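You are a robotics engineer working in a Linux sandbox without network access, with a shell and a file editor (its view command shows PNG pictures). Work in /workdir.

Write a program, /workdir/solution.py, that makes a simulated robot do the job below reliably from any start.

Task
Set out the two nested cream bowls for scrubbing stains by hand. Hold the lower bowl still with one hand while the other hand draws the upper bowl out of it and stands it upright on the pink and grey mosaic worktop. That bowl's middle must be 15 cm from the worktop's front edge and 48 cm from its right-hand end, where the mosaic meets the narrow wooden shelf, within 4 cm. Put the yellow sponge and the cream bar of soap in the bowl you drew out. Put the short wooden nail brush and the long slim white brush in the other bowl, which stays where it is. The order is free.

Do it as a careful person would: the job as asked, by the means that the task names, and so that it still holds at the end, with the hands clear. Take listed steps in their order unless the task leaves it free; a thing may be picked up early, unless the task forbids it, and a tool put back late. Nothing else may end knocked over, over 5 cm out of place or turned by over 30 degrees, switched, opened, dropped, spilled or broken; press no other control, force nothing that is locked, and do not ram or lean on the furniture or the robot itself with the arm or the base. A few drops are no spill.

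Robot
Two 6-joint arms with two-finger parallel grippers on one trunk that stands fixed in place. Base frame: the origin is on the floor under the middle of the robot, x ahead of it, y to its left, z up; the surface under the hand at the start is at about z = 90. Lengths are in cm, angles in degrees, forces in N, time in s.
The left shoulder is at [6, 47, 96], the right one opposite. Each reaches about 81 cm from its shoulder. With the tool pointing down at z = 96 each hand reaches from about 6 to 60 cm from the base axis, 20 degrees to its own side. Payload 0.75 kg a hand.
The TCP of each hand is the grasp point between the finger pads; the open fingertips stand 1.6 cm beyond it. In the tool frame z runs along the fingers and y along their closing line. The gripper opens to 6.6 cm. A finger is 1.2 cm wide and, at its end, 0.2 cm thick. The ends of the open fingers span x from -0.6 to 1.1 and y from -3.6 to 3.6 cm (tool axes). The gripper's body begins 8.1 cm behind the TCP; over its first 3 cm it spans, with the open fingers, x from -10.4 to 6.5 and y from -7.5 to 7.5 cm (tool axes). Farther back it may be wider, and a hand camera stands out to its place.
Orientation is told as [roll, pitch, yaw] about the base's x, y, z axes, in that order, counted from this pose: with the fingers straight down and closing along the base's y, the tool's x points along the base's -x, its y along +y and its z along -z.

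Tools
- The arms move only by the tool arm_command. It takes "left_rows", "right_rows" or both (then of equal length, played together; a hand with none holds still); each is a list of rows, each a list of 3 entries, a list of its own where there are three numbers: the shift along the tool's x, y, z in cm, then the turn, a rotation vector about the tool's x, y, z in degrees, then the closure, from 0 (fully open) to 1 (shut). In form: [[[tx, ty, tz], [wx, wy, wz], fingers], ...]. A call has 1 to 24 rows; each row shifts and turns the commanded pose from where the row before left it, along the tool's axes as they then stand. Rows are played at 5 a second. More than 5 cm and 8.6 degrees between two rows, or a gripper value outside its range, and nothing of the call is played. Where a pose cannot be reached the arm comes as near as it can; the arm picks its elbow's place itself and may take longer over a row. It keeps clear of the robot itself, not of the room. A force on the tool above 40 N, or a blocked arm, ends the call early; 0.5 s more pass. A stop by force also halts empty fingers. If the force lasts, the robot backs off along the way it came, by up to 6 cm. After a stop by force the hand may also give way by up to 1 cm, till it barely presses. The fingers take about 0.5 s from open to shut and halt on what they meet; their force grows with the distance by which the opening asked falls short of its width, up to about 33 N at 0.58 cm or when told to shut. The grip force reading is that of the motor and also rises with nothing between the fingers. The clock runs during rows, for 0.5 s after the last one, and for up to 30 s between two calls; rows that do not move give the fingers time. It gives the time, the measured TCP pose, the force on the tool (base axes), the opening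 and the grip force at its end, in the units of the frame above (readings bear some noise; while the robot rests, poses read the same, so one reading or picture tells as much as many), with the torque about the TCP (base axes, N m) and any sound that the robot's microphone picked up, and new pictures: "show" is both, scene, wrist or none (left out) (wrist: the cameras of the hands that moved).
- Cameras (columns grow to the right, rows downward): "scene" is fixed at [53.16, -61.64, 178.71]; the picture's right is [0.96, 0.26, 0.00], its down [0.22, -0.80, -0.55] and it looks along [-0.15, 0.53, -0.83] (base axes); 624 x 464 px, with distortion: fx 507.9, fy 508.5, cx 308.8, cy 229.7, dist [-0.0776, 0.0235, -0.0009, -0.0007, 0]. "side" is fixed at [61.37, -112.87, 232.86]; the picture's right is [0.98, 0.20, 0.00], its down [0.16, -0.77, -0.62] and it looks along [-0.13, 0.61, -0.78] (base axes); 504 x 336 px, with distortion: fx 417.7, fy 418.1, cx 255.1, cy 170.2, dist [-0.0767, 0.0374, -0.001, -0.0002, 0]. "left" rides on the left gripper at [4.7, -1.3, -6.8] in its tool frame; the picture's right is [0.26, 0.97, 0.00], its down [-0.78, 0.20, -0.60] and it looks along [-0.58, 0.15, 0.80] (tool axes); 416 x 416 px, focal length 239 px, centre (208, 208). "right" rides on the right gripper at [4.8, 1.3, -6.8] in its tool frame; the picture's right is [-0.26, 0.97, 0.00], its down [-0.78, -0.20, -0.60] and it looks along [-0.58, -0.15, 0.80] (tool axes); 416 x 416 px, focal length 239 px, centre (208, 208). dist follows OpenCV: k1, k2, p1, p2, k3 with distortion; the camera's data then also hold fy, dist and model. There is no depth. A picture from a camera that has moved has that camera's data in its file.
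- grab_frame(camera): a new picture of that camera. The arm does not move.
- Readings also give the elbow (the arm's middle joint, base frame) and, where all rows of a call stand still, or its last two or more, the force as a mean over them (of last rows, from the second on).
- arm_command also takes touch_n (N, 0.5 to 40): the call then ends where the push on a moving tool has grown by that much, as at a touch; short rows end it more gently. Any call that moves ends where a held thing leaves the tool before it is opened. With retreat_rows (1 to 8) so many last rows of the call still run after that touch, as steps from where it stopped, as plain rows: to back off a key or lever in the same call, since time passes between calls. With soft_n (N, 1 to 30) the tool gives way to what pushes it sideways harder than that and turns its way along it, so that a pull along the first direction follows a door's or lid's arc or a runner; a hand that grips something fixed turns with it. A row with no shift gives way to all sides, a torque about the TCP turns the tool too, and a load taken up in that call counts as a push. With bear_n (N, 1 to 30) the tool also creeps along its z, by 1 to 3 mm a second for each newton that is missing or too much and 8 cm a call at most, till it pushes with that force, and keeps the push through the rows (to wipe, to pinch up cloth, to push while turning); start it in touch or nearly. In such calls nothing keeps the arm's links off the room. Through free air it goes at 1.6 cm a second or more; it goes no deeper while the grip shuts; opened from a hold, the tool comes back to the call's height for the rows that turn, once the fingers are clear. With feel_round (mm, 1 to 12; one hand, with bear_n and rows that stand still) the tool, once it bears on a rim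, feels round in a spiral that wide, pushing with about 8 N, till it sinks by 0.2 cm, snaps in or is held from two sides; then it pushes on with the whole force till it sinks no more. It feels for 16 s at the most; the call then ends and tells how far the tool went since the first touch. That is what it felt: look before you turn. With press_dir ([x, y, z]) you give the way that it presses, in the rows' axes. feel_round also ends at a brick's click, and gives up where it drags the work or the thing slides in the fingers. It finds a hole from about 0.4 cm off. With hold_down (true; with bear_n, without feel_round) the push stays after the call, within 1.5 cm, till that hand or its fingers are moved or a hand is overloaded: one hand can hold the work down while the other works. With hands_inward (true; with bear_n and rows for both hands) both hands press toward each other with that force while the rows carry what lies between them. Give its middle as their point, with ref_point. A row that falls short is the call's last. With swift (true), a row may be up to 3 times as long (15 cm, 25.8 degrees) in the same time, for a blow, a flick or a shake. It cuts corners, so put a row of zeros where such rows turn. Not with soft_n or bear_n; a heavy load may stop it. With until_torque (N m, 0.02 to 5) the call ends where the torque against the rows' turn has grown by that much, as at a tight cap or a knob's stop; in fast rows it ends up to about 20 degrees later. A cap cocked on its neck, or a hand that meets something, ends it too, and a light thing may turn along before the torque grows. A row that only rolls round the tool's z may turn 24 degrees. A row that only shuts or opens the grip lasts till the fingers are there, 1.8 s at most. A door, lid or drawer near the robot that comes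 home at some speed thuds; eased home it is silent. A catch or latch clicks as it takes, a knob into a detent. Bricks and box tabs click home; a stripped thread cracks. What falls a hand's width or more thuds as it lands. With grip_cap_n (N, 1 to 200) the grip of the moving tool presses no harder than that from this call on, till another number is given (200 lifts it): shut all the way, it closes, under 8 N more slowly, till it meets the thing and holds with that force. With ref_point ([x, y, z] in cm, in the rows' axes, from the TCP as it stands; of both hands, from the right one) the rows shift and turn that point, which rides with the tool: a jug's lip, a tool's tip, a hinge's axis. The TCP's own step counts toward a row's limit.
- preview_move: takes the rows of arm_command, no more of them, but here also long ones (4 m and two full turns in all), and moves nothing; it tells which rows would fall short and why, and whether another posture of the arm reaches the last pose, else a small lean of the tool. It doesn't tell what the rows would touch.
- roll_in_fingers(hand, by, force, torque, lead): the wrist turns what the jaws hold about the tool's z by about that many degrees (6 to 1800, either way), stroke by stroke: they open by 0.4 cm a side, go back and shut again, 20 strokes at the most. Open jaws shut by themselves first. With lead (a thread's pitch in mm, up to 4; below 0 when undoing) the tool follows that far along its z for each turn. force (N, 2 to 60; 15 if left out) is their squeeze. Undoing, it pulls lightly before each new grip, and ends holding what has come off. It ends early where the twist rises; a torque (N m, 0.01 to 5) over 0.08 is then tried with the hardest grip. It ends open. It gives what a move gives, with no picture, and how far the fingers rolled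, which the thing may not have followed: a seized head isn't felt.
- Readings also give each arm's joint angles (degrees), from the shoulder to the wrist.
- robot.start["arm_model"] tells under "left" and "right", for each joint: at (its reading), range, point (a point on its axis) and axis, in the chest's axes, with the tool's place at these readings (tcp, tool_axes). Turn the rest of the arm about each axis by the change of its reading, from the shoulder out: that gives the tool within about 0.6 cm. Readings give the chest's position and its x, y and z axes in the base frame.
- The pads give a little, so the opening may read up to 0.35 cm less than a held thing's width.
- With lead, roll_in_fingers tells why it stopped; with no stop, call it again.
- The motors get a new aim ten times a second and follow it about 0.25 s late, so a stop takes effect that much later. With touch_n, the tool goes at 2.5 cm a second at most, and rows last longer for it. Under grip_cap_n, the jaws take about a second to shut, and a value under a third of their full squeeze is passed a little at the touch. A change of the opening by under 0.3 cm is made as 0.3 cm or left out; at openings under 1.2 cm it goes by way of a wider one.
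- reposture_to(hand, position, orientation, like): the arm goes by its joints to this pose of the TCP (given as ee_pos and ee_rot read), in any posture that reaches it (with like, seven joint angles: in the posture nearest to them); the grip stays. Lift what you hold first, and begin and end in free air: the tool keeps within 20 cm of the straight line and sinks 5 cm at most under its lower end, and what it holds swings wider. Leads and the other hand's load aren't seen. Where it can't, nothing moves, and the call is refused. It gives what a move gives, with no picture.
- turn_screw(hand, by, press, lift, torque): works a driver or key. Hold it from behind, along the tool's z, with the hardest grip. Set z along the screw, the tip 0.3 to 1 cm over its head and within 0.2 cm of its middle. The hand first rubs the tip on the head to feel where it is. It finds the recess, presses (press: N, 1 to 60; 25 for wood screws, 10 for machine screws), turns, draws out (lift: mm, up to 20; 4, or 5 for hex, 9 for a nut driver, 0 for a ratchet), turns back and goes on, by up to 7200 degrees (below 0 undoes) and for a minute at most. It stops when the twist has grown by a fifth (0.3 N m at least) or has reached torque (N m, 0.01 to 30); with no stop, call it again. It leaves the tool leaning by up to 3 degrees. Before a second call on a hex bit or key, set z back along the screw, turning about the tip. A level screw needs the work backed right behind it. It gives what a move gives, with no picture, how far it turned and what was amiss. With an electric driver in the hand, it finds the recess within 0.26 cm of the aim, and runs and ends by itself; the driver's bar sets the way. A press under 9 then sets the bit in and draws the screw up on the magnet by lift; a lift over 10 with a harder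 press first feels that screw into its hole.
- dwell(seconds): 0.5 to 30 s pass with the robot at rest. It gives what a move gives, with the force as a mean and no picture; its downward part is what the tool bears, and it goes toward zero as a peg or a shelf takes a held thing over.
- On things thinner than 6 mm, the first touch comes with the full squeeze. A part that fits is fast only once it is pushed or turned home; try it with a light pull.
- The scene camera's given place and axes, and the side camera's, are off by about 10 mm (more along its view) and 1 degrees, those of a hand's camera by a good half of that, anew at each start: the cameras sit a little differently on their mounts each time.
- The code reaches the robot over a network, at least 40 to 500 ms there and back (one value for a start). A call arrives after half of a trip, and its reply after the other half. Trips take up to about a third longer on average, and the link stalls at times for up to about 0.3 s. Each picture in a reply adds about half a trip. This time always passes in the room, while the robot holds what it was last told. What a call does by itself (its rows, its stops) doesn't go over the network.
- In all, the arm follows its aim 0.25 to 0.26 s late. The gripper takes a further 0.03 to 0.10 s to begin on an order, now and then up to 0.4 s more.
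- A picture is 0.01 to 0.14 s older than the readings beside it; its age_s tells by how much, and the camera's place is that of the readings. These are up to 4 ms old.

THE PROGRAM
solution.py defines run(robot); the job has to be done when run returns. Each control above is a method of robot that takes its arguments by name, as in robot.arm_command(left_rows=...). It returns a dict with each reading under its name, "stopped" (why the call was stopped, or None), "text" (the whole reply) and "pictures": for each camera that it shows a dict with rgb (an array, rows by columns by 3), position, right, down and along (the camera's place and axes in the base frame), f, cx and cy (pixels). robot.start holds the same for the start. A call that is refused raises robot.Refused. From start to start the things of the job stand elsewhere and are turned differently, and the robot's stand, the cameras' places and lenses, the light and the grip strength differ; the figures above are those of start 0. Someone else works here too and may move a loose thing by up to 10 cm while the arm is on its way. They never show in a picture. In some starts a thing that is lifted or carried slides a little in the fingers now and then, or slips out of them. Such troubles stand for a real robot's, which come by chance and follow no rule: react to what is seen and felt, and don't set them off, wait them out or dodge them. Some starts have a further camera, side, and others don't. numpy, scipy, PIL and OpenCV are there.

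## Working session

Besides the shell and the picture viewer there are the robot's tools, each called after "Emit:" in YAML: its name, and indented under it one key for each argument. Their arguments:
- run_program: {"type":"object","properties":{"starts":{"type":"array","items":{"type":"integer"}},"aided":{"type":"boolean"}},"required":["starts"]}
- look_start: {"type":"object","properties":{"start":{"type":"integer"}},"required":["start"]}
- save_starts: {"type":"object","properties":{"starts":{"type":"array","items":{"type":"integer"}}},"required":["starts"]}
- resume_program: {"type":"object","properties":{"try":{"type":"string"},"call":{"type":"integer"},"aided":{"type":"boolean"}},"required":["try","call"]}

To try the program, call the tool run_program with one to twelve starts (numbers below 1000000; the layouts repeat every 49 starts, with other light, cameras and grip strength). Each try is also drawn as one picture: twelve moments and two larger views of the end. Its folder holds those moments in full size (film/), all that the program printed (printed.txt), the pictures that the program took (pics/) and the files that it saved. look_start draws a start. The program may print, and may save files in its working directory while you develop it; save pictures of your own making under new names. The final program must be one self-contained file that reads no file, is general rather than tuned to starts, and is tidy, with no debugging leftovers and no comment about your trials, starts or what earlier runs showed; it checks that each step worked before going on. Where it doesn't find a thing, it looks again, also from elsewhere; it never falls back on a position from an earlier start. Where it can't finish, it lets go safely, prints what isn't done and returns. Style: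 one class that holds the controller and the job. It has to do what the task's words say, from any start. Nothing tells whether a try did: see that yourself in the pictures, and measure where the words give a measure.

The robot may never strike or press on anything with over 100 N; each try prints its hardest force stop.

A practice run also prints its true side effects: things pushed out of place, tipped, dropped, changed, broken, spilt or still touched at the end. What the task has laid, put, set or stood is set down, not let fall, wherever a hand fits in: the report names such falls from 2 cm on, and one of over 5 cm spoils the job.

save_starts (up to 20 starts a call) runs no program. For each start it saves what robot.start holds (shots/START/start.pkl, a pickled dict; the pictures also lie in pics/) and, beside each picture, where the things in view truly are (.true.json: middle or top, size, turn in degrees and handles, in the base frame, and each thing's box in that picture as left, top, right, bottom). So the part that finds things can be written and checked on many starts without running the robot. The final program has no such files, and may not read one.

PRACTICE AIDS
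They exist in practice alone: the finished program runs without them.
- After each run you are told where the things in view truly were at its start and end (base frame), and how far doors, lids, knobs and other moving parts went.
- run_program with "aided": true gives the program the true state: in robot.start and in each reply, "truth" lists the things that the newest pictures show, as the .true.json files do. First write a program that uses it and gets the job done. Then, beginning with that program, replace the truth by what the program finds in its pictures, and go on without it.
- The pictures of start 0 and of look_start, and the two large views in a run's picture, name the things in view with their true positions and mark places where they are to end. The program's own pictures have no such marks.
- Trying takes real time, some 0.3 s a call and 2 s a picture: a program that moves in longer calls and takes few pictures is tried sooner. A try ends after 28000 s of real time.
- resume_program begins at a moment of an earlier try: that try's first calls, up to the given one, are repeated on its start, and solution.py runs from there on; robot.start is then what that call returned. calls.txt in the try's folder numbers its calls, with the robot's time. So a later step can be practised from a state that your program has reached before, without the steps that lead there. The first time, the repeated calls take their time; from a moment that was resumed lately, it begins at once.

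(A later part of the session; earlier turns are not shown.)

```bash
cd /workdir && cat src/d_control.py src/d2_see.py
```

```text
# ---------------------------------------------------------------- the controller

HANDS = ('left', 'right')
DOWN = np.diag([-1.0, 1.0, -1.0])
FULL_WIDTH = 6.6
# How far friction makes the shoulder and the elbow trail their commands, in degrees, and how far the shoulder
# sags for each cm that the elbow stands out.
FRICTION, SAG = np.array([0.97, 0.38]), 0.05
# Directions in which a hand's camera sees past the fingers.
SIGHT_LINES = np.vstack([box_points(np.linspace(-0.75, 0.75, 6), [-0.75, -0.5, -0.25], [1]),
                         box_points([-0.75, 0, 0.75], [0], [1]), box_points([0], [0.25, 0.5, 0.75], [1])])

# Where the hands look from: the fingertips' place, the outward lean and the yaw from the arm's direction.
LOOKOUTS = {'left': [((8, 58, 21), 0, 0), ((7, 60, 19), -15, 30), ((18, 62, 18), 5, -60), ((12, 42, 21), 0, 40)],
            'right': [((9, 8, 21), 0, 0), ((2, 8, 19), -15, -15), ((18, 4, 18), 0, 50), ((10, 26, 21), 0, -50)]}
HOLD_TILT = 42
GOAL = np.array([15.0, 48.0, 0.0])
# Which hand brings each thing to which bowl, in this order.
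ERRANDS = {'soap': ('left', 'upper bowl'), 'sponge': ('left', 'upper bowl'),
           'nail brush': ('right', 'lower bowl'), 'white brush': ('right', 'lower bowl')}
# How each thing is taken: the heights of the grip's middle and of the fingertips, the openings, the places along
# the thing, and the force.
GRIPS = {'sponge': (1.6, 0.5, (6.6,), (0.6, -0.6, 1.8, -1.8, 3.0), 10),
         'soap': (1.1, 0.35, (6.6, 5.8), (0, -1, 1), 20),
         'nail brush': (2.4, 0.9, (6.0, 4.8), (0, -1.2, 1.2), 25),
         'white brush': (1.65, 0.5, (4.0, 3.0, 2.3), (0.8, -0.7, 2.3), 25)}
# How each thing may lie in a bowl: its slopes, and its distances from the bowl's middle. The long brush has to
# lean on the rim, beside the short one.
LAYINGS = {'sponge': ((0, -12, 12), (0,)), 'soap': ((0, -12, 12), (0,)), 'nail brush': ((0, -12, 12), (-0.8, 0.8)),
           'white brush': ((-27, 27), (-4, -3.5, -3, -2.5, 0, 2.5, 3, 3.5, 4))}

# pose and above are the hand's poses at the thing and at the safe height; grip is the hand's pose in the thing's frame.
Grasp = namedtuple('Grasp', 'cost pose opening grip above')
Release = namedtuple('Release', 'cost pose opening spot above')


class Trouble(Exception):
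    """A step has failed in a way that the job can't recover from."""


def attitude(lean, yaw):
    """Tool axes: pointing down and turned by yaw, then tilted so that the fingers point along the
    horizontal vector lean, by its length in degrees."""
    return turn(np.cross(lean, UP)) @ turn(UP * yaw) @ DOWN


def lean_and_yaw(axes, about):
    """The inverse of attitude, with the yaw within half a turn of about."""
    flat = axes[:, 2] * [1, 1, 0]
    lean = flat / max(np.linalg.norm(flat), 1e-9) * np.degrees(np.arctan2(np.linalg.norm(flat), -axes[2, 2]))
    upright = turn(np.cross(lean, UP)).T @ axes @ DOWN
    yaw = np.degrees(np.arctan2(upright[1, 0], upright[0, 0]))
    return lean, (yaw - about + 180) % 360 - 180 + about


class Job:
    """Poses are in the worktop's frame: from the mosaic's front right corner, x to the back, y to the left."""

    def __init__(self, robot):
        self.robot = robot
        self.reply = robot.start
        self.origin, self.axes = np.zeros(3), np.eye(3)
        self.aim, self.sent, self.lead = {}, {}, {}
        self.closure = dict.fromkeys(HANDS, 0.0)
        self.offset = {hand: np.zeros(3) for hand in HANDS}
        self.skew = {hand: np.zeros(3) for hand in HANDS}
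        self.located = dict.fromkeys(HANDS, False)
        self.mount, self.mount_fit, self.mount_views = {}, dict.fromkeys(HANDS, 0.0), {hand: [] for hand in HANDS}
        self.fixed = {}
        self.shoulder, self.links = {}, {}
        self.things, self.holder, self.nested = {}, {}, True
        self.load, self.grip = dict.fromkeys(HANDS), dict.fromkeys(HANDS)

    # ------------------------------------------------------------ where the hands are

    def read(self, hand):
        """The fingertips' pose as the motors tell it."""
        axes = Rotation.from_euler('xyz', self.reply[hand + '_ee_rot'], degrees=True).as_matrix() @ DOWN
        place = np.array(self.reply[hand + '_ee_pos']) + axes @ TIP
        return (place - self.origin) @ self.axes, self.axes.T @ axes

    def width(self, hand):
        return self.reply[hand + '_gripper_width']

    def wrist(self, hand, place, axes):
        """From the shoulder to the wrist."""
        return place - axes @ (TIP + UP * self.links[hand][2]) - self.shoulder[hand]

    def skew_axes(self, hand, place, axes):
        """The directions in which the joints' play turns the hand: two level ones and the tool's own."""
        out = unit(self.wrist(hand, place, axes) * [1, 1, 0])
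        return np.column_stack([out, np.cross(UP, out), axes[:, 2]])

    def pose(self, hand):
        """The fingertips' pose, corrected by what the hand's camera last showed."""
        place, axes = self.read(hand)
        return place + self.offset[hand], turn(self.skew_axes(hand, place, axes) @ self.skew[hand]) @ axes

    def as_read(self, hand, place, axes):
        """The reading at which the hand truly has this pose."""
        return place - self.offset[hand], turn(-self.skew_axes(hand, place, axes) @ self.skew[hand]) @ axes

    def arm(self, hand, place, axes):
        """For a pose as read: from the shoulder to the elbow, from there to the wrist, and the joints' axis."""
        upper, fore, _ = self.links[hand]
        wrist = self.wrist(hand, place, axes)
        reach, side = np.linalg.norm(wrist), unit(np.cross(UP, wrist))
        rise = np.arccos(np.clip((upper ** 2 + reach ** 2 - fore ** 2) / (2 * upper * reach), -1, 1))
        elbow = upper * (np.cos(rise) * wrist + np.sin(rise) * np.cross(wrist, side)) / reach
        return elbow, wrist - elbow, side

    def strain(self, hand, place, axes):
        """How awkward a true pose is for the arm: 0 at ease, 1 near the limit of its reach or of its wrist."""
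        elbow, forearm, side = self.arm(hand, *self.as_read(hand, place, axes))
        spare = self.links[hand][:2].sum() - np.linalg.norm(elbow + forearm)
        hinge = np.cross(forearm, axes[:, 2])
        bend = np.degrees(np.arctan2(np.linalg.norm(hinge), forearm @ axes[:, 2])) * np.sign(hinge @ side)
        roll = np.degrees(np.arctan2(hinge @ axes[:, 0], hinge @ axes[:, 1]))
        return max(0, (5 - spare) / 4, (38 - bend) / 18, (bend - 105) / 16, (abs(roll) - 120) / 35)

    def facing(self, hand, place):
        """The direction from the hand's shoulder to a place, in degrees."""
        x, y, _ = place - self.shoulder[hand]
        return np.degrees(np.arctan2(y, x))

    # ------------------------------------------------------------ moving

    def take_aim(self, hand):
        """The robot has set its commanded pose to the measured one."""
        self.aim[hand] = self.sent[hand] = self.read(hand)
        self.lead[hand] = np.zeros(2)

    def row_to(self, hand, place, axes):
        """The row that moves the aim here. The shoulder and the elbow are led on against their friction."""
        arms = [self.arm(hand, *pose) for pose in (self.aim[hand], (place, axes))]
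        slopes = np.array([[np.arcsin(-unit(link)[2]) for link in arm[:2]] for arm in arms])
        shoulder, forearm = np.degrees(slopes[1] - slopes[0])
        self.lead[hand] = np.clip(self.lead[hand] + 6 * np.array([shoulder, forearm - shoulder]), -FRICTION, FRICTION)
        self.aim[hand] = place, axes
        elbow, _, side = arms[1]
        sag = SAG * elbow @ np.cross(side, UP)
        for pivot, lead in ((elbow, self.lead[hand][1]), (0, self.lead[hand][0] - sag)):
            swing, pivot = turn(side * lead), self.shoulder[hand] + pivot
            place, axes = pivot + swing @ (place - pivot), swing @ axes
        last, last_axes = self.sent[hand]
        self.sent[hand] = place, axes
        shift = place - axes @ TIP - (last - last_axes @ TIP)
        return [(shift @ last_axes).tolist(), turn_vector(last_axes.T @ axes).tolist(), self.closure[hand]]

    def rows_to(self, hand, goal, goal_axes, step):
        start, axes = self.aim[hand]
        lean, yaw = lean_and_yaw(axes, self.facing(hand, start))
        goal_lean, goal_yaw = lean_and_yaw(goal_axes, self.facing(hand, goal))
        swing = np.hypot(np.linalg.norm(goal_lean - lean), goal_yaw - yaw)
        count = int(max(np.linalg.norm(goal - start) / step, swing / min(6.0, 3 * step + 1))) + 1
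        return [self.row_to(hand, start + share * (goal - start),
                            attitude(lean + share * (goal_lean - lean), yaw + share * (goal_yaw - yaw)))
                for share in np.arange(1, count + 1) / count]

    def play(self, hand, path, step=3.0, width=None, rest=0, **options):
        """Take the aim through poses as the motors tell them. False if the robot stopped early."""
        if width is not None:
            self.closure[hand] = float(np.clip(1 - width / FULL_WIDTH, 0, 1))
        rows = [row for pose in path for row in self.rows_to(hand, *pose, step)]
        rows += [[[0, 0, 0], [0, 0, 0], self.closure[hand]]] * rest
        for first in range(0, len(rows), 24):
            self.reply = self.robot.arm_command(**{hand + '_rows': rows[first:first + 24]}, **options)
            stopped = bool(self.reply['stopped']) or 'out of reach' in self.reply['text']
            if stopped:
                self.take_aim(hand)
                break
        if self.grip[hand]:
            self.things[self.load[hand]] = composed(self.pose(hand), inverse(self.grip[hand]))
        return not stopped

    def move(self, hand, *poses, **options):
        """Go through these true poses."""
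        return self.play(hand, [self.as_read(hand, *pose) for pose in poses], **options)

    def nudge(self, hand, place, axes, **options):
        """Go to a true pose nearby, allowing for the lag that the hand has now."""
        now, now_axes = self.pose(hand)
        aim, aim_axes = self.aim[hand]
        return self.play(hand, [(aim + place - now, axes @ now_axes.T @ aim_axes)], **options)

    def shift(self, hand, by, **options):
        place, axes = self.pose(hand)
        return self.nudge(hand, place + by, axes, **options)

    def lag(self, hand):
        return self.read(hand)[0] - self.aim[hand][0]

    def settle(self, hand, place, axes, tolerance=0.15, step=1.5):
        """Go to a true pose and work off the lag of the soft joints. False if something is in the way."""
        for _ in range(5):
            if np.linalg.norm(place - self.pose(hand)[0]) < tolerance:
                break
            if not self.nudge(hand, place, axes, step=step, rest=1) or np.linalg.norm(self.lag(hand)) > 1.4:
                return False
        return np.linalg.norm(place - self.pose(hand)[0]) < max(0.4, tolerance)

    def set_fingers(self, hand, width, rest=2, **options):
        self.play(hand, [], width=width, rest=rest + 1, **options)

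    def withdraw(self, hand, back=0.0):
        """Draw the fingers back along their length, and rise to the safe height."""
        place, axes = self.pose(hand)
        place = place - back * axes[:, 2]
        rise = self.safe_height() - placed(gripper_points(FULL_WIDTH), (place, axes))[:, 2].min()
        if back or rise > 0.8:
            self.move(hand, (place, axes), (place + max(rise, 0) * UP, axes), step=1.5)

    def park(self, hand, lookout=None):
        """Go to a lookout, or as near to it as is comfortable."""
        place, lean, yaw = lookout or LOOKOUTS[hand][0]
        facing = self.facing(hand, np.array(place))
        for back in range(0, 16):
            pose = place - back * heading(facing), attitude(heading(facing) * (lean + 2 * back), facing + yaw)
            if self.strain(hand, *pose) < 0.7:
                break
        self.withdraw(hand)
        self.move(hand, pose, width=FULL_WIDTH)

    # ------------------------------------------------------------ looking

    def given_view(self, picture):
        axes = np.column_stack([picture['right'], picture['down'], picture['along']])
        return make_view(picture, (np.array(picture['position']) - self.origin) @ self.axes, self.axes.T @ axes)

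    def picture(self, camera):
        return self.robot.grab_frame(camera=camera)['pictures'][camera]

    def look(self, hand):
        """A list with the view of the hand's camera at its true pose, which also corrects the hand's pose.
        The list is empty if the mosaic isn't recognised."""
        picture = self.picture(hand)
        place, axes = self.read(hand)
        if self.mount_fit[hand] < 0.97 and len(self.mount_views[hand]) < 8 and self.width(hand) > FULL_WIDTH - 0.1:
            view = self.given_view(picture)
            self.mount_views[hand].append({**view, 'p': (view['p'] - place) @ axes, 'R': axes.T @ view['R']})
            mount, fit = fit_mount(self.mount_views[hand][-3:], self.width(hand))
            if fit > self.mount_fit[hand]:
                self.mount[hand], self.mount_fit[hand] = mount, fit
        mount = self.mount[hand]
        guess, guess_axes = self.pose(hand)
        view = make_view(picture, guess + guess_axes @ mount['p'], guess_axes @ mount['R'])
        view['hidden'] = finger_mask(mount, self.width(hand))
        view = register(view, view['hidden'] | silhouette(view, self.covers(), 3), 4.5 if self.located[hand] else 9)
        if view is None:
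            return []
        true_axes = view['R'] @ mount['R'].T
        true_place = view['p'] - true_axes @ mount['p']
        if np.linalg.norm(true_place - guess) > (2.0 if self.located[hand] else 4.5):
            return []
        self.offset[hand] = true_place - place
        self.skew[hand] = np.linalg.solve(self.skew_axes(hand, place, axes), turn_vector(true_axes @ axes.T))
        self.located[hand] = True
        return [add_colours(view)]

    def set_up(self):
        """Find the worktop in the fixed cameras' pictures and take its frame."""
        start = self.robot.start
        for name in ('scene', 'side'):
            if name not in start['pictures']:
                continue
            picture = start['pictures'][name]
            if not self.fixed:
                self.origin, self.axes = np.zeros(3), np.eye(3)
                self.origin, self.axes = find_worktop(self.given_view(picture), 90.0)
            given = self.given_view(picture)
            view = register(given, np.zeros(given['rgb'].shape[:2], bool), 3)
            if view is None or view['quality'][1] < 200:
                continue
            if not self.fixed:
                yaw = turn_vector(self.axes @ given['R'] @ view['R'].T)[2]
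                self.axes = turn(UP * yaw * (abs(yaw) > 3))
                self.origin[:2] = (picture['position'] - self.axes @ view['p'])[:2]
            self.fixed[name] = view['p'], view['R']
        if not self.fixed:
            raise Trouble('the mosaic worktop was not found')
        chest, chest_axes = np.array(start['chest position']), np.array(start['chest axes'])
        for hand in HANDS:
            model = start['arm_model'][hand]
            joints = np.array([model['point'][1], model['point'][3], model['point'][5], model['tcp']])
            self.shoulder[hand] = (chest + joints[0] @ chest_axes - self.origin) @ self.axes
            self.links[hand] = np.linalg.norm(np.diff(joints, axis=0), axis=1)
            self.take_aim(hand)

    # ------------------------------------------------------------ keeping track of the things

    def fixed_views(self):
        views = [make_view(self.picture(name), *pose) for name, pose in self.fixed.items()]
        return [add_colours({**view, 'hidden': np.zeros(view['rgb'].shape[:2], bool)}) for view in views]

    def covers(self, *without):
        return [part for name, pose in self.things.items() if name not in without for part in parts_at(name, *pose)]

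    def fit_stack(self, views, place, slid=(0, 0), play=0.02):
        """Update the nested bowls from their outline near this place. The upper one has slid aside by about slid."""
        def pose_of(numbers):
            return [(np.r_[numbers[:2] + share * numbers[2:], 0], np.eye(3)) for share in (0, 1)]

        numbers, share = fit_outline(views, 'stack', pose_of, [*place[:2], *slid], [1, 1, play, play], self.covers(*BOWLS))
        if share > 0.4:
            (lower, axes), (upper, _) = pose_of(numbers)
            self.things.update({'lower bowl': (lower, axes), 'upper bowl': (upper + NEST * UP, axes)})
        return share > 0.4

    def fit_thing(self, name, views, place, yaw):
        """Update a thing from its outline near this place and yaw. What lies in it goes with it."""
        place, yaw, share = fit_lying(views, name, place, yaw, self.covers(name, self.holder.get(name)))
        if share < 0.4:
            return False
        was, was_axes = self.things.get(name, (place, np.eye(3)))
        if name not in LOPSIDED and heading(yaw) @ was_axes[:, 0] < 0:
            yaw += 180
        self.things[name] = place, turn(UP * yaw)
        for content in self.holder:
            if self.holder[content] == name:
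                self.things[content] = self.things[content][0] + place - was, self.things[content][1]
        return True

    def recognise(self, name, views, reach=None):
        """Update a thing from these views, looking within reach of where it was or else everywhere.
        False if they don't show it."""
        near = self.things[name][0] if reach else None
        if name in BOWLS and self.nested:
            score, place, _ = search(views, 'stack', self.covers(*BOWLS), near, reach)
            return score > 0.35 and self.fit_stack(views, place)
        holder = self.holder.get(name)
        score, place, yaw = search(views, name, self.covers(name, holder), near, reach, near[2] if holder else 0.0)
        return score > 0.35 and self.fit_thing(name, views, place, yaw)

    def look_from(self, hand, lookout):
        self.park(hand, lookout)
        return self.look(hand)

    def find(self, name, views=()):
        """Look for a thing with the fixed cameras and the given views, then from the hands' lookouts as well."""
        views = list(views)
        if self.recognise(name, views + self.fixed_views(), 12 if name in self.things else None):
            return
        for lookouts in zip(*LOOKOUTS.values()):
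            for hand, lookout in zip(HANDS, lookouts):
                if not self.load[hand]:
                    views += self.look_from(hand, lookout)
            if self.recognise(name, views + self.fixed_views()):
                return
        raise Trouble(f'the {name} was not found')

    def watch_bowl(self, hand, name, play=0.02):
        """Look at a bowl from near by. False if its outline isn't where it was."""
        views, (place, _) = self.look(hand), self.things[name]
        if not self.nested:
            return self.fit_thing(name, views or self.fixed_views(), place, 0)
        lower, upper = (self.things[bowl][0] for bowl in BOWLS)
        return self.fit_stack(views or self.fixed_views(), lower, (upper - lower)[:2], play)

    def watch(self, hand, name):
        """Look at a loose thing from near by, and at its neighbours. False if it isn't where it was."""
        was, was_axes = self.things[name]
        near = self.look(hand)
        views = near + self.fixed_views()
        if not self.recognise(name, views, 12):
            self.find(name, near)
            return False
        place, axes = self.things[name]
        if near:
            self.fit_thing(name, near, place, turn_vector(axes)[2])
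        place, axes = self.things[name]
        return np.linalg.norm(place - was) < 1.2 and axes[:, 0] @ was_axes[:, 0] > np.cos(np.radians(10))

    def survey(self):
        """Learn where the hands truly are, and find all the things."""
        views = []
        for hand in HANDS:
            seen = []
            for lookout in LOOKOUTS[hand]:
                if len(seen) < 2 or self.mount_fit[hand] < 0.8:
                    seen += self.look_from(hand, lookout)
            if not seen:
                raise Trouble(f"the {hand} hand's camera doesn't show the worktop")
            views += seen
        views += self.fixed_views()
        for name in ('lower bowl', *SIZES):
            if not self.recognise(name, views):
                self.find(name)
```

```bash
cd /workdir && cat src/e_plan.py src/f_draw.py
```

```text
    # ------------------------------------------------------------ planning

    def room(self, points, without=()):
        """The least distance of the points from the things."""
        return min([distance(name, pose, points).min() for name, pose in self.things.items() if name not in without],
                   default=9.0)

    def safe_height(self):
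        """At this height hands and loads pass over everything."""
        return RIM_HEIGHT + NEST * self.nested + 2

    def outlook(self, hand, place, axes):
        """The share of the hand camera's free view that the mosaic fills."""
        view = {'p': place + axes @ self.mount[hand]['p'], 'R': axes @ self.mount[hand]['R']}
        ground = on_plane(view, SIGHT_LINES)
        free = on_mosaic(ground)
        for name in BOWLS:
            middle = self.things[name][0] + 5 * UP
            free &= np.linalg.norm(on_plane(view, SIGHT_LINES, middle[2]) - middle, axis=1) > RIM_RADIUS
        return free.mean()

    def effort(self, hand, place, axes):
        strain = self.strain(hand, place, axes)
        return strain ** 2 + 20 * max(0, strain - 0.75) ** 2

    def crowding(self, pose, width, without):
        """What it costs that a gripper comes near things or the worktop."""
        points = placed(gripper_points(width), pose)
        room = min(self.room(points, without), points[:, 2].min() + 0.7)
        return 4 * max(0, 0.9 - room) ** 2 + 30 * max(0, 0.25 - room)

    def way_out(self, hand, pose, width, name, held_at):
        """The cheapest straight way between a hand's pose and the safe height, with or without the thing that
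        lies at held_at: its cost and its upper end."""
        place, axes = pose
        load = placed(SKINS[name], held_at)
        rise = self.safe_height() - min(load[:, 2].min(), placed(gripper_points(width), pose)[:, 2].min())
        ways = []
        for share in (0, 0.5, 1):
            shift = rise * (UP + share * (axes[:, 2] / axes[2, 2] - UP))
            cost = self.effort(hand, place + shift, axes) / 2
            for part in (0.2, 0.45):
                cost += self.crowding((place + part * shift, axes), width, [name]) / 2
                cost += 4 * max(0, 0.4 - self.room(load + part * shift, [name]))
            ways.append((cost, (place + shift, axes)))
        return min(ways, key=lambda way: way[0])

    def grasps(self, hand, name):
        """Good ways to take a thing by its long sides."""
        size, (height, tip_height, openings, offsets, _) = SIZES[name], GRIPS[name]
        found = []
        for flip, along, across, offset in product((0, 180), range(-60, 61, 10), (0, -8, 8, -16, 16, -24, 24), offsets):
            middle = np.array([offset, np.interp(offset, *HANDLE.T[:2]) * (name == 'white brush'), height])
            lean = np.array([along, across, 0.0])
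            axes = attitude(lean, flip)
            lowest = tip_height + 0.5 * abs(axes[2, 0]) + size[1] / 2 * abs(axes[2, 1])
            bite = (height - lowest) / -axes[2, 2]
            pose = composed(self.things[name], (middle + bite * axes[:, 2], axes))
            cost = (along / 60) ** 2 + (across / 16) ** 2 + ((offset - offsets[0]) / 3) ** 2 + self.effort(hand, *pose)
            if cost < 8:
                square = attitude(lean * [1, 0, 0], flip)
                found.append(Grasp(cost + 8 * max(0, 0.5 - self.outlook(hand, pose[0] + 4 * UP, pose[1])),
                                   pose, openings[0], (middle + bite * square[:, 2], square), None))
        for grasp in sorted(found, key=lambda grasp: grasp.cost)[:150]:
            extra, opening = min((self.crowding(grasp.pose, opening, [name]) + (openings[0] - opening) / 3, opening)
                                 for opening in openings)
            if grasp.cost + extra < 10:
                way_cost, above = self.way_out(hand, grasp.pose, opening, name, self.things[name])
                yield grasp._replace(cost=grasp.cost + extra + way_cost, opening=opening, above=above)

    def resting_height(self, name, points):
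        """How far a thing's points have to rise to rest on the others or on the worktop."""
        floor = np.max([top(other, pose, points) for other, pose in self.things.items() if other != name], 0)
        return (floor - points[..., 2]).max(-1)

    def spots_in(self, bowl, name):
        """Poses in which a thing rests in a bowl, each with a cost that grows with the way it may still sink."""
        pitches, sides = LAYINGS[name]
        spots = []
        for yaw, pitch in product(range(0, 360, 10 if name == 'white brush' else 15), pitches):
            axes = turn(UP * yaw) @ turn([0, pitch, 0])
            middle = axes[:, 2] * SIZES[name][2] / 2
            shifts = box_points(np.arange(-5, 5.1, 0.25) * abs(pitch) / 27 if pitch else [0], sides, [0]).reshape(len(sides), -1, 3)
            places = shifts @ turn(UP * yaw).T + (self.things[bowl][0] - middle) * [1, 1, 0]
            heights = self.resting_height(name, places[:, :, None] + SKINS[name] @ axes.T)
            for row, height in zip(places, heights):
                spots.append((height.min() + middle[2], (row[height.argmin()] + UP * height.min(), axes)))
        lowest = min(height for height, _ in spots)
        return [((height - lowest) ** 2 + (height - lowest), pose) for height, pose in spots if height < lowest + 1.6]

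    def spots_aside(self, name):
        """Free places on the worktop near where a thing was."""
        start, axes = self.things[name]
        spots = []
        for shift, yaw in product(box_points(*[np.arange(-15, 16, 3.0)] * 2, [0]), (0, -40, 40)):
            pose = start * [1, 1, 0] + shift, turn(UP * yaw) @ axes
            points = placed(SKINS[name], pose)
            if (on_mosaic(points, -1).all() and self.room(points, [name]) > 2
                    and np.linalg.norm(points[:, :2] - GOAL[:2], axis=1).min() > RIM_RADIUS + 3):
                spots.append((np.linalg.norm(shift) / 10, pose))
        return spots

    def release(self, hand, name, grip, spots):
        """The best of the spots for a thing in which the hand has the pose grip."""
        width = min(SIZES[name][1] + 0.5, FULL_WIDTH)
        found = []
        for cost, spot in spots:
            pose = composed(spot, grip)
            found.append(Release(cost + self.effort(hand, *pose), pose, width, spot, None))
        found = sorted(found, key=lambda option: option.cost)[:40]
        found = sorted((option._replace(cost=option.cost + self.crowding(option.pose, width, [name])
                                        + 4 * max(0, 0.4 - self.outlook(hand, option.pose[0] + 8 * UP, option.pose[1])))
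                        for option in found), key=lambda option: option.cost)[:6]
        ways = [self.way_out(hand, option.pose, width, name, option.spot) for option in found]
        return min((option._replace(cost=option.cost + cost, above=above) for option, (cost, above) in zip(found, ways)),
                   key=lambda option: option.cost)

    def choose_grasp(self, hand, name, spots):
        """The grasp with which a thing is best taken and laid on one of the spots."""
        grasps, tried = [], set()
        for grasp in sorted(self.grasps(hand, name), key=lambda grasp: grasp.cost):
            key = tuple(np.r_[grasp.grip[0][0], grasp.grip[1].ravel()].round(1))
            if key not in tried and len(tried) < 16:
                tried.add(key)
                grasps.append(grasp._replace(cost=grasp.cost + self.release(hand, name, grasp.grip, spots).cost))
        return min(grasps, key=lambda grasp: grasp.cost, default=None)

    # ------------------------------------------------------------ the bowls

    def rim_grasps(self, goal):
        """Ways for the left hand to take the upper bowl by its wall and stand it at the goal."""
        bowl = self.things['upper bowl'][0]
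        facing = self.facing('left', bowl)
        for side, tilt, sweep, flip in product(range(-60, 61, 10), (14, 18, 22), range(-36, 37, 12), (-90, 90)):
            out = heading(facing + 180 + side)
            axes = attitude(-out * tilt, facing + 180 + side + flip) @ turn([0, sweep, 0])
            tip = 7.2 * out + 5.9 * UP + axes[:, 2] * (0.95 - 0.5 * abs(axes[2, 0])) / -axes[2, 2]
            cost = (sweep / 25) ** 2 + ((tilt - 14) / 6) ** 2 + self.effort('left', bowl + tip, axes)
            if cost < 8:
                cost += self.effort('left', bowl + tip + 6 * UP, axes) + self.effort('left', goal + tip + 9 * UP, axes)
                cost += 8 * max(0, 0.45 - self.outlook('left', bowl + tip, axes))
                cost += self.crowding((bowl + tip, axes), 2.6, BOWLS if self.nested else ['upper bowl'])
                yield Grasp(cost, (bowl + tip, axes), 2.6, (tip, axes), (bowl + tip - 5 * axes[:, 2], axes))

    def holds(self):
        """Ways for the right hand to hold the lower bowl's rim: their cost, the outward direction and the tool's axes."""
        bowl = self.things['lower bowl'][0]
        for azimuth, flip in product(range(-170, -49, 10), (-90, 90)):
            out = heading(azimuth)
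            axes = attitude(-out * HOLD_TILT, azimuth + flip)
            place = bowl + RIM_RADIUS * out + RIM_HEIGHT * UP
            cost = self.effort('right', place, axes) + self.effort('right', place - 5 * axes[:, 2], axes)
            yield cost + 8 * max(0, 0.45 - self.outlook('right', place, axes)), out, axes

    def choose_draw(self, goal):
        """The left hand's grasp and the right hand's hold, as far apart as is comfortable."""
        options = []
        for grasp in sorted(self.rim_grasps(goal), key=lambda grasp: grasp.cost)[:25]:
            left = cKDTree(placed(gripper_points(grasp.opening), grasp.pose))
            for cost, out, axes in sorted(self.holds(), key=lambda hold: hold[0])[:8]:
                place = self.things['lower bowl'][0] + RIM_RADIUS * out + RIM_HEIGHT * UP
                gap = left.query(placed(gripper_points(2.0), (place, axes))[::3])[0].min()
                cost += grasp.cost + 2 * (1 + out @ unit(grasp.grip[0] * [1, 1, 0])) + max(0, 7 - gap) ** 2 / 2
                options.append((cost, grasp, out, axes))
        if not options:
            raise Trouble('the bowls are out of reach')
        return min(options, key=lambda option: option[0])[1:]

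    def at_rim(self, hold, radius, height):
        """The right hand's pose with its inner fingertip this far from the lower bowl's middle, at this height."""
        out, axes = hold
        across = axes[:, 1] * np.sign(axes[:, 1] @ out)
        return self.things['lower bowl'][0] + radius * out + height * UP + across * self.width('right') / 2, axes

    def inner_tip(self, hold):
        """The radius and the height of the right hand's inner fingertip."""
        place, axes = self.pose('right')
        tip = place - self.at_rim((hold[0], axes), 0, 0)[0]
        return tip @ hold[0], tip[2]

    def on_rim(self, hold):
        return 6.62 < self.inner_tip(hold)[1] < 6.9

    def press_on_rim(self, hold):
        """Rest the right hand's inner fingertip on the lower bowl's rim, which is felt by its height."""
        radius = 7.32
        for _ in range(5):
            if self.inner_tip(hold)[1] < 7.1:
                self.shift('right', 0.7 * UP, rest=1)
            self.settle('right', *self.at_rim(hold, radius, 7.3), 0.07)
            for height in (7.0, 6.8, 6.6, 6.5):
                self.nudge('right', *self.at_rim(hold, radius, height), rest=1)
                if height < 6.7 and self.inner_tip(hold)[1] > height + 0.17:
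                    break
            if self.on_rim(hold):
                return True
            reached, height = self.inner_tip(hold)
            radius = reached + (0.17 if height > RIM_HEIGHT else -0.22)
        return False

    def hold_lower_bowl(self, hold):
        """Slide the upper bowl aside in its play, which uncovers the lower bowl's rim, and press on that."""
        self.load['right'] = 'lower bowl'
        self.set_fingers('right', 1.4)
        self.move('right', self.at_rim(hold, 11, 13))
        if not self.watch_bowl('right', 'lower bowl'):
            return False
        if not (self.settle('right', *self.at_rim(hold, 8.7, 8.2), 0.3) and self.watch_bowl('right', 'lower bowl')):
            return False
        self.settle('right', *self.at_rim(hold, 7.7, 7.55))
        self.settle('right', *self.at_rim(hold, 6.7, 7.5), 0.1, step=0.4)
        self.things['upper bowl'] = self.things['lower bowl'][0] + NEST * UP - 0.4 * hold[0], np.eye(3)
        self.settle('right', *self.at_rim(hold, 7.35, 7.45))
        return self.watch_bowl('right', 'lower bowl', 0.1) and self.press_on_rim(hold)

    def grip_upper_bowl(self, grasp):
        """Take the upper bowl's wall deep between the left hand's fingers."""
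        def back(by):
            tip, axes = grasp.grip
            return self.things['upper bowl'][0] + tip - by * axes[:, 2], axes

        self.move('left', back(7), width=grasp.opening)
        lower = self.things['lower bowl']
        if not (self.settle('left', *back(3.2), 0.3) and self.watch_bowl('left', 'upper bowl')):
            return False
        if self.load['right']:
            self.things['lower bowl'] = lower
        if not (self.settle('left', *back(1.0), 0.2) and self.settle('left', *back(0), 0.1)):
            return False
        self.set_fingers('left', 0, rest=4, grip_cap_n=200)
        return 0.15 < self.width('left') < 0.7

    def tip_upper_bowl(self, hold, angle, rise):
        """Tilt the upper bowl about the far side of the lower one's rim, so that the near side lifts off it."""
        pivot = self.things['lower bowl'][0] - 7.3 * hold[0] + RIM_HEIGHT * UP
        (place, axes), swing = self.pose('left'), turn(np.cross(hold[0], UP) * angle)
        self.nudge('left', pivot + swing @ (place - pivot) + rise * UP, swing @ axes, step=0.4, rest=1)

    def pinch_lower_bowl(self, hold):
        """Ease the upper bowl up till the right hand's inner finger fits in, and take the lower rim between the
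        fingers. If that fails, the upper bowl is let down again."""
        self.look('right')
        if not (self.on_rim(hold) or self.watch_bowl('right', 'lower bowl', 0.1) and self.press_on_rim(hold)):
            return False
        start = self.pose('left')
        for angle, rise in ((12, 1.3), (0, 0.7), (0, 0.7)):
            self.tip_upper_bowl(hold, angle, rise)
            if self.width('left') < 0.15:
                return False
            lag = self.lag('right') * [1, 1, 0]
            path = [self.at_rim(hold, *at) for at in ((self.inner_tip(hold)[0], 7.05), (6.8, 7.05), (6.55, 6.6))]
            self.move('right', *[(place - lag, axes) for place, axes in path], step=0.4, rest=1)
            self.settle('right', *self.at_rim(hold, 6.52, 6.55), 0.17)
            if self.inner_tip(hold)[1] < 6.72:
                self.set_fingers('right', 0, rest=4, grip_cap_n=6)
                if 0.3 < self.width('right') < 1.2:
                    return True
                self.set_fingers('right', 1.4)
            self.settle('right', *self.at_rim(hold, 7.3, 7.4), 0.2)
        self.withdraw('right', 3)
        self.move('left', start, step=0.4)
        return False

    def choose_goal(self):
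        """The place for the upper bowl: near the goal, with room for the fingers at the things around it."""
        others = [placed(SKINS[name], pose) for name, pose in self.things.items()
                  if 'upper bowl' not in (name, self.holder.get(name))]
        places = GOAL + box_points(*[np.arange(-12, 12.1, 0.4)] * 2, [0])
        places = places[on_mosaic(places, -5)]
        room = cKDTree(np.vstack(others)[:, :2]).query(places[:, :2])[0] - RIM_RADIUS
        off = np.linalg.norm(places - GOAL, axis=1)
        cost = off ** 2 / 4 + 3 * np.maximum(off - 1.8, 0) + np.maximum(5.5 - room, 0) ** 2 / 2 + 1000 * (room < 0.2)
        return places[cost.argmin()]

    def carry_bowl(self, grasp):
        """Lift the upper bowl clear and stand it at the goal. The hand tilts against the bowl's droop."""
        tip, axes = grasp.grip
        against = np.cross(UP, unit(tip * [1, 1, 0]))

        def over(place, height, droop=5.0):
            return place * [1, 1, 0] + tip + height * UP, turn(against * droop) @ axes

        def went(*poses, step):
            return self.move('left', *poses, step=step) and self.width('left') > 0.15

        start = self.things['upper bowl'][0]
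        height = RIM_HEIGHT + 2.2 if self.nested else 4.5
        self.load['left'], self.grip['left'] = 'upper bowl', over(np.zeros(3), 0)
        if not went(over(start, height), step=0.4):
            return
        self.nested = False
        views = self.fixed_views()
        for name in ('sponge', 'soap'):
            if name not in self.holder:
                self.recognise(name, views, 12)
        goal = self.choose_goal()
        if went(over(goal, height), over(goal, 4), step=1.5):
            self.look('left')
            if self.settle('left', *over(goal, 1.5), 0.3, step=0.8):
                self.settle('left', *over(goal, 0, 2.5), 0.15, step=0.4)

    def find_bowls(self):
        """Find the bowls, whether they are apart or nested."""
        views, lower = [], self.things['lower bowl']
        for left, right in zip(*LOOKOUTS.values()):
            views += self.look_from('left', left) + self.look_from('right', right)
            seen = views + self.fixed_views()
            self.things.pop('upper bowl', None)
            self.things['lower bowl'], self.nested = lower, False
            _, place, _ = search(seen, 'lower bowl', self.covers(*BOWLS), lower[0], 12)
            alone, stacked = (fit_lying(seen, kind, place, 0, self.covers(*BOWLS))[2] for kind in ('lower bowl', 'stack'))
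            if stacked > alone:
                self.nested = True
                if self.fit_stack(seen, place):
                    return
            elif self.fit_thing('lower bowl', seen, place, 0) and self.recognise('upper bowl', seen):
                return
        raise Trouble('the bowls were not found standing upright')

    def move_upper_bowl(self):
        """One attempt to bring the upper bowl to the goal, with the lower one held while they are nested."""
        goal = self.choose_goal()
        if self.nested:
            grasp, *hold = self.choose_draw(goal)
            taken = self.hold_lower_bowl(hold) and self.grip_upper_bowl(grasp) and self.pinch_lower_bowl(hold)
        else:
            grasp = min(self.rim_grasps(goal), key=lambda option: option.cost)
            taken = self.grip_upper_bowl(grasp)
        if taken:
            self.carry_bowl(grasp)
        for hand, width in (('left', grasp.opening), ('right', 1.6)):
            if self.width(hand) < FULL_WIDTH - 1:
                self.let_go(hand, width)
                self.withdraw(hand, 4)
        self.find_bowls()
```

```bash
cd /workdir && cat src/g_job.py src/x_dev.py ed.py dv.sh lp.py replay.py reg1.py edge2.py
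```

```text
    # ------------------------------------------------------------ the loose things

    def let_go(self, hand, width):
        self.load[hand] = self.grip[hand] = None
        self.set_fingers(hand, width, rest=3)

    def holding(self, hand):
        return self.width(hand) > 0.45 * SIZES[self.load[hand]][1] - 0.3

    def take(self, hand, name, spots):
        """One attempt to pick a thing up in a way that suits the spots. False if it has moved or got away."""
        grasp = self.choose_grasp(hand, name, spots)
        if grasp is None:
            raise Trouble(f'there is no way to take the {name}')
        planned = inverse(self.things[name])
        at, above = composed(planned, grasp.pose), composed(planned, grasp.above)

        def approach(length):
            return composed(self.things[name], between(at, above, length))

        place, axes = grasp.above
        self.withdraw(hand)
        aside = place + 3 * unit(axes[:, 0] * [1, 1, 0]) * (self.strain(hand, place + 3 * axes[:, 0], axes) < 0.8)
        self.move(hand, (aside, axes), width=FULL_WIDTH)
        if not self.watch(hand, name):
            return False
        self.move(hand, composed(self.things[name], above), approach(4), width=grasp.opening, step=1.5)
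        if not (self.settle(hand, *approach(3.5), 0.3) and self.watch(hand, name)):
            return False
        if self.settle(hand, *approach(2.8), 0.15) and self.settle(hand, *approach(0), 0.2, step=0.7):
            self.set_fingers(hand, 0, rest=5, grip_cap_n=GRIPS[name][4])
            self.load[hand] = name
            if self.holding(hand):
                way = approach(2), composed(self.things[name], above)
                self.grip[hand] = grasp.grip
                self.move(hand, *way, step=1.2)
                if self.holding(hand):
                    return True
            self.let_go(hand, grasp.opening)
        return False

    def lay(self, hand, name, spots, bowl=None):
        """Set the thing in the hand down on the best of the spots. False if it got away."""
        release = self.release(hand, name, self.grip[hand], spots())
        self.move(hand, release.above, step=2)
        if bowl and self.holding(hand):
            if not self.watch_bowl(hand, bowl):
                self.find(bowl)
            release = self.release(hand, name, self.grip[hand], spots())
            self.move(hand, release.above, step=2)
        if self.holding(hand):
            self.move(hand, between(release.pose, release.above, 3), step=1.2)
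            self.settle(hand, *between(release.pose, release.above, 2.4), 0.2, step=0.7)
            free = self.lag(hand)
            for length in np.arange(2.0, -0.1, -0.4):
                if not self.holding(hand) or np.linalg.norm(self.lag(hand) - free) > 0.45:
                    break
                self.nudge(hand, *between(release.pose, release.above, length), step=0.4)
        laid = self.holding(hand)
        self.let_go(hand, release.opening)
        if laid:
            self.move(hand, release.above, step=1.2)
        return laid

    def bring(self, name, bowl=None):
        """Put a thing into a bowl, or else out of the way."""
        hand = ERRANDS[name][0]

        def spots():
            return self.spots_in(bowl, name) if bowl else self.spots_aside(name)

        for _ in range(6):
            if self.take(hand, name, spots()) and self.lay(hand, name, spots, bowl):
                if bowl:
                    self.holder[name] = bowl
                return
            self.withdraw(hand)
            if self.things[name][0][2]:
                self.find(name, self.look(hand))
        raise Trouble(f'the {name} could not be moved')

    # ------------------------------------------------------------ the job

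    def bowl_stands(self):
        return not self.nested and np.linalg.norm(self.things['upper bowl'][0] - GOAL) < 3.2

    def stand_upper_bowl(self):
        for _ in range(6):
            if self.bowl_stands():
                return
            if np.linalg.norm(self.choose_goal() - GOAL) > 2.8:
                loose = [name for name in SIZES if name not in self.holder]
                self.bring(min(loose, key=lambda name: distance(name, self.things[name], GOAL)))
            self.move_upper_bowl()

    def work(self):
        self.set_up()
        self.survey()
        self.stand_upper_bowl()
        for name, (hand, bowl) in ERRANDS.items():
            self.bring(name, bowl)
            self.look_from(hand, LOOKOUTS[hand][0])
        self.fixed_views()


import pickle
np.set_printoptions(precision=2,suppress=True,linewidth=220)
class Tap:
    """Development only: records every reply."""
    def __init__(s,robot): s.r=robot; s.start=robot.start; s.Refused=robot.Refused; s.log=[('start',{},robot.start)]
    def __getattr__(s,n):
        def f(**k):
            r=getattr(s.r,n)(**k); s.log.append((n,k,r)); return r
        return f
TN={'sponge':('sponge',90),'soap':('soap bar',90),'nail brush':('nail brush',0),'white brush':('stain brush',90)}
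def truth(j):
    T=getattr(j,'T',{}); j.T=T
    for _,_,r in j.robot.log[getattr(j,'Tn',0):]:
        L=r.get('truth',[])
        for t in L:
            if t['name']=='mosaic worktop' and 'o' not in T: T['o']=np.array([t['top'][0]-26,t['top'][1]-34,90])
        B=[t for t in L if t['name']=='cereal bowl']
        for t in B: T['lower bowl' if (t['centre']-T['o'])[2]<3.9 and (t['centre']-T['o'])[1]<41 else 'upper bowl']=(t['centre']-T['o'],0,t['tilt'])
        for n,(tn,dy) in TN.items():
            for t in L:
                if t['name']==tn: T[n]=(t['centre']-T['o'],t.get('yaw',0)+dy,t.get('tilt',0))
    j.Tn=len(j.robot.log); return T
def mid(j,n):
    p,A=j.things[n]; return p+A@[.8,0,1.4] if n=='sponge' else p+A[:,2]*(3.4 if n in BOWLS else SIZES[n][2]/2)
def cmp(j,n):
    T=truth(j)
    if n not in T or n not in j.things: return '%s %s'%(n,j.things[n][0] if n in j.things else None)
    c,y,t=T[n]; A=j.things[n][1]; per=360 if n=='white brush' else 180
    if n in BOWLS: return '%s true %s t%d err %s lean %s'%(n[:5],c,t,mid(j,n)-c,np.degrees(A[:2,2]).round(1))
    return '%s true %s t%d err %s %.0f'%(n,c,t,(mid(j,n)-c)@turn(UP*y),(np.degrees(np.arctan2(A[1,0],A[0,0]))-y+per/2)%per-per/2)
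OUT=[]
def say(j,*a): OUT.append(' '.join(map(str,(len(j.robot.log)-1,'%.0fs'%j.reply['clock'],*a))))
def hand(j,h): return '%s %s lag %s w %.2f'%(h[0],j.pose(h)[0],j.lag(h),j.width(h))
def trace(j,name):
    old=getattr(j,name)
    def f(*a,**k):
        r=old(*a,**k); names=[x for x in a if isinstance(x,str)]
        hs=[x for x in names if x in HANDS] or (HANDS if name.endswith(('_bowl','_rim')) else [])
        ns=[x for x in names if x in SHAPES]
        if name=='let_go': ns=[]
        if name.endswith('_bowl') and not ns or name=='find_bowls': ns=BOWLS
        if name=='survey': ns=list(j.things)
        say(j,name,*names,r if isinstance(r,(bool,np.bool_)) else '',*[hand(j,h) for h in hs],*['\n      '+cmp(j,n) for n in ns]); return r
    setattr(j,name,f)
def run(robot):
    j=Job(Tap(robot))
    for n in 'survey hold_lower_bowl grip_upper_bowl tip_upper_bowl pinch_lower_bowl carry_bowl find_bowls let_go watch watch_bowl take lay find'.split(): trace(j,n)
    try: go(j)
    except Exception:
        import traceback; OUT.append(''.join(l for l in traceback.format_exc().splitlines(True) if not l.startswith('    ') and ', in f' not in l)); print(OUT[-1][-150:])
    finally:
        for i,(n,k,r) in enumerate(j.robot.log):
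            if r.get('stopped') or 'out of reach' in r.get('text',''): OUT.append('STOP %d %s %s'%(i,r.get('stopped'),[l[:150] for l in r['text'].split('\n') if 'out of reach' in l]))
        pickle.dump(j.robot.log,open('log.pkl','wb')); open('dev.txt','w').write('\n'.join(OUT)+'\n')
def go(j): j.work()
def sub(f,a,b,n=1):
    s=open('/workdir/src/'+f).read(); assert s.count(a)==n,(f,a,s.count(a)); open('/workdir/src/'+f,'w').write(s.replace(a,b))
def method(f,name,new):
    """Replace a method or function by name."""
    import re
    s=open('/workdir/src/'+f).read(); m=re.search(r'^( *)def %s\(.*?(?=^\1(?:def |# ---|@|class |[A-Z])|\Z)'%name,s,re.S|re.M); assert m,name
    tail=m.group(0)[len(m.group(0).rstrip('\n')):]
    open('/workdir/src/'+f,'w').write(s[:m.start()]+(new.strip('\n')+tail if new.strip() else '')+s[m.end():])
# dv.sh RUN [from-pattern]
awk -v p="$2" 'p==""||$0~p{on=1} on' runs/$1/dev.txt | tr -s ' ' | sed -z 's/ \n / | /g; s/\n / | /g; s/lean \[0. 0.\]//g; s/ -\?0\. \]/]/g' | cut -c1-${3:-230}
"""lp.py RUN out ncols scale n1 n2 ...: montage of the pictures at these log indices"""
import pickle,sys,cv2,numpy as np
run,out,n,sc=sys.argv[1],sys.argv[2],int(sys.argv[3]),float(sys.argv[4])
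ims=[]; cache={}
for a in sys.argv[5:]:
    r=run
    if ':' in a: r,a=a.split(':')
    if r not in cache: cache[r]=pickle.load(open(f'runs/{r}/log.pkl','rb'))
    L=cache[r]; i=int(a)
    for c,p in L[i][2].get('pictures',{}).items():
        im=cv2.resize(np.ascontiguousarray(np.asarray(p['rgb'],np.uint8)[...,::-1]),None,fx=sc,fy=sc,interpolation=cv2.INTER_CUBIC if sc>1 else cv2.INTER_AREA)
        cv2.putText(im,f'{r[-7:]} {i} {c}',(5,15),0,0.5,(0,255,255),1); ims.append(im)
H=max(i.shape[0] for i in ims);W=max(i.shape[1] for i in ims)
while len(ims)%n: ims.append(np.zeros((H,W,3),np.uint8))
ims=[np.pad(i,((0,H-i.shape[0]),(0,W-i.shape[1]),(0,0))) for i in ims]
cv2.imwrite(out,np.vstack([np.hstack(ims[i:i+n]) for i in range(0,len(ims),n)]))
import pickle,sys,io,contextlib,os,numpy as np
class Fake:
    class Refused(Exception): pass
    def __init__(s,L): s.L=L; s.i=0; s.start=L[0][2]
    def __getattr__(s,n):
        def f(**k):
            s.i+=1; assert s.L[s.i][0]==n,(s.i,n,s.L[s.i][0]); return s.L[s.i][2]
        return f
def views(run):
    """Every registration of a run: the guess, the result and the truth."""
    L=pickle.load(open(f'runs/{run}/log.pkl','rb')); G={}; exec(open(f'runs/{run}/solution.py').read(),G)
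    F=Fake(L); out=[]; old=G['register']
    w=[t for t in L[0][2]['truth'] if t['name']=='mosaic worktop'][0]['top']; o=np.array([w[0]-26,w[1]-34,90])
    slim=lambda v:None if v is None else {k:(v[k].astype(np.uint8) if k=='rgb' else v[k]) for k in v if k!='log'}
    def register(view,hidden,spread):
        v=old(view,hidden,spread)
        out.append(dict(guess=slim({**view,'hidden':hidden}),view=slim(v),spread=spread,truth=L[F.i][2].get('truth',[]),o=o,n=F.i,hand=L[F.i][1].get('camera','fixed'),run=run))
        return v
    G['register']=register; d=os.getcwd(); os.chdir('/tmp')
    try:
        with contextlib.redirect_stdout(io.StringIO()): G['run'](F)
    except Exception as e: print(run,repr(e))
    os.chdir(d); return out
if __name__=='__main__':
    for r in sys.argv[1:]:
        V=views(r); print(r,[(v['n'],v['hand'][0],v['view'] and v['view']['quality']) for v in V]); pickle.dump(V,open(f'data/{r}.pkl','wb'))
import pickle,sys,glob
for f in('a_mosaic',): exec(open(f'src/{f}.py').read())
np.set_printoptions(precision=2,suppress=True,linewidth=220)
def get(run,n):
    d=[v for v in pickle.load(open(f'data/{run}.pkl','rb')) if v['n']==n][0]
    g=dict(d['guess']); g['rgb']=g['rgb'].astype(np.float32); g['log']=np.log(g['rgb']+6); return g,d
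def diff(a,b): return np.r_[turn_vector(a['R']@b['R'].T),a['p']-b['p']]
def draw(v,hid):
    im=cv2.resize((255*(v['rgb']/255)**.6).astype(np.uint8)[...,::-1],None,fx=1.5,fy=1.5); h=cv2.resize(hid.astype(np.uint8),None,fx=1.5,fy=1.5)>0; im[h]=im[h]//2+[60,0,0]
    for p in project(v,BORDERS[(BORDERS-v['p'])@v['R'][:,2]>1]): cv2.circle(im,tuple((1.5*p).round().astype(int)),1,(0,255,0),-1)
    return im
if __name__=='__main__':
    run,n=sys.argv[1].split(':'); g,d=get(run,int(n)); h=g['hidden']
    v,s=match_pattern(g,h,4.5); print('pattern',diff(v,g),s); ims=[draw(g,h),draw(v,h)]
    for name,w in (('from pattern',v),('from guess',g)):
        for reach in (.9,.6,.3): w,a=match_borders(w,h,reach); print(name,reach,diff(w,g),a)
    ims.append(draw(w,h)); cv2.imwrite('v/c.png',np.hstack(ims))
import pickle,sys,numpy as np,cv2
np.set_printoptions(precision=2,suppress=True,linewidth=220)
for f in('a_mosaic','b_fingers','c1_colour'): exec(open(f'src/{f}.py').read())
TN={'sponge':('sponge',90),'soap':('soap bar',90),'nail brush':('nail brush',0),'white brush':('stain brush',90)}
def load(run,n):
    v=[v for v in pickle.load(open(f'data/{run}.pkl','rb')) if v['n']==n][0]
    w=dict(v['view']); w['rgb']=w['rgb'].astype(np.float32); w['log']=np.log(w['rgb']+6)
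    return add_colours(w),v
if __name__=='__main__':
  ims=[]; kind=sys.argv[1]
  for a in sys.argv[2:]:
    run,n=a.split(':'); w,v=load(run,int(n))
    t=[t for t in v['truth'] if t['name']==TN[kind][0]][0]; c=(t['centre']-v['o'])*[1,1,0]; y=t.get('yaw',0)+TN[kind][1]
    print(a,w['quality'],'search',search([w],kind,[],c,12),'fit',fit_lying([w],kind,c,y),'true',c,y)
    parts=parts_at(kind,c,turn(UP*y))
    im=cv2.resize((255*(w['rgb']/255)**.7).astype(np.uint8)[...,::-1],None,fx=1.5,fy=1.5,interpolation=cv2.INTER_CUBIC)
    for p in project(w,outline(w,parts)[0]): cv2.circle(im,tuple((1.5*p+.25).round().astype(int)),1,(255,0,0),-1)
    e=edges(w,kind,parts,np.zeros((416,416),bool),.5); print(len(e[0]),e[-1])
    for p in e[3]: cv2.circle(im,tuple((1.5*p+.25).round().astype(int)),1,(0,0,255),-1)
    c=evidence(w,kind,np.zeros((416,416),bool)); c=cv2.resize(np.clip(128+c*127,0,255).astype(np.uint8),None,fx=1.5,fy=1.5)
    ims.append(np.vstack([im[:400],np.dstack([c]*3)[:400]]))
  cv2.imwrite('v/c.png',np.hstack(ims))
```

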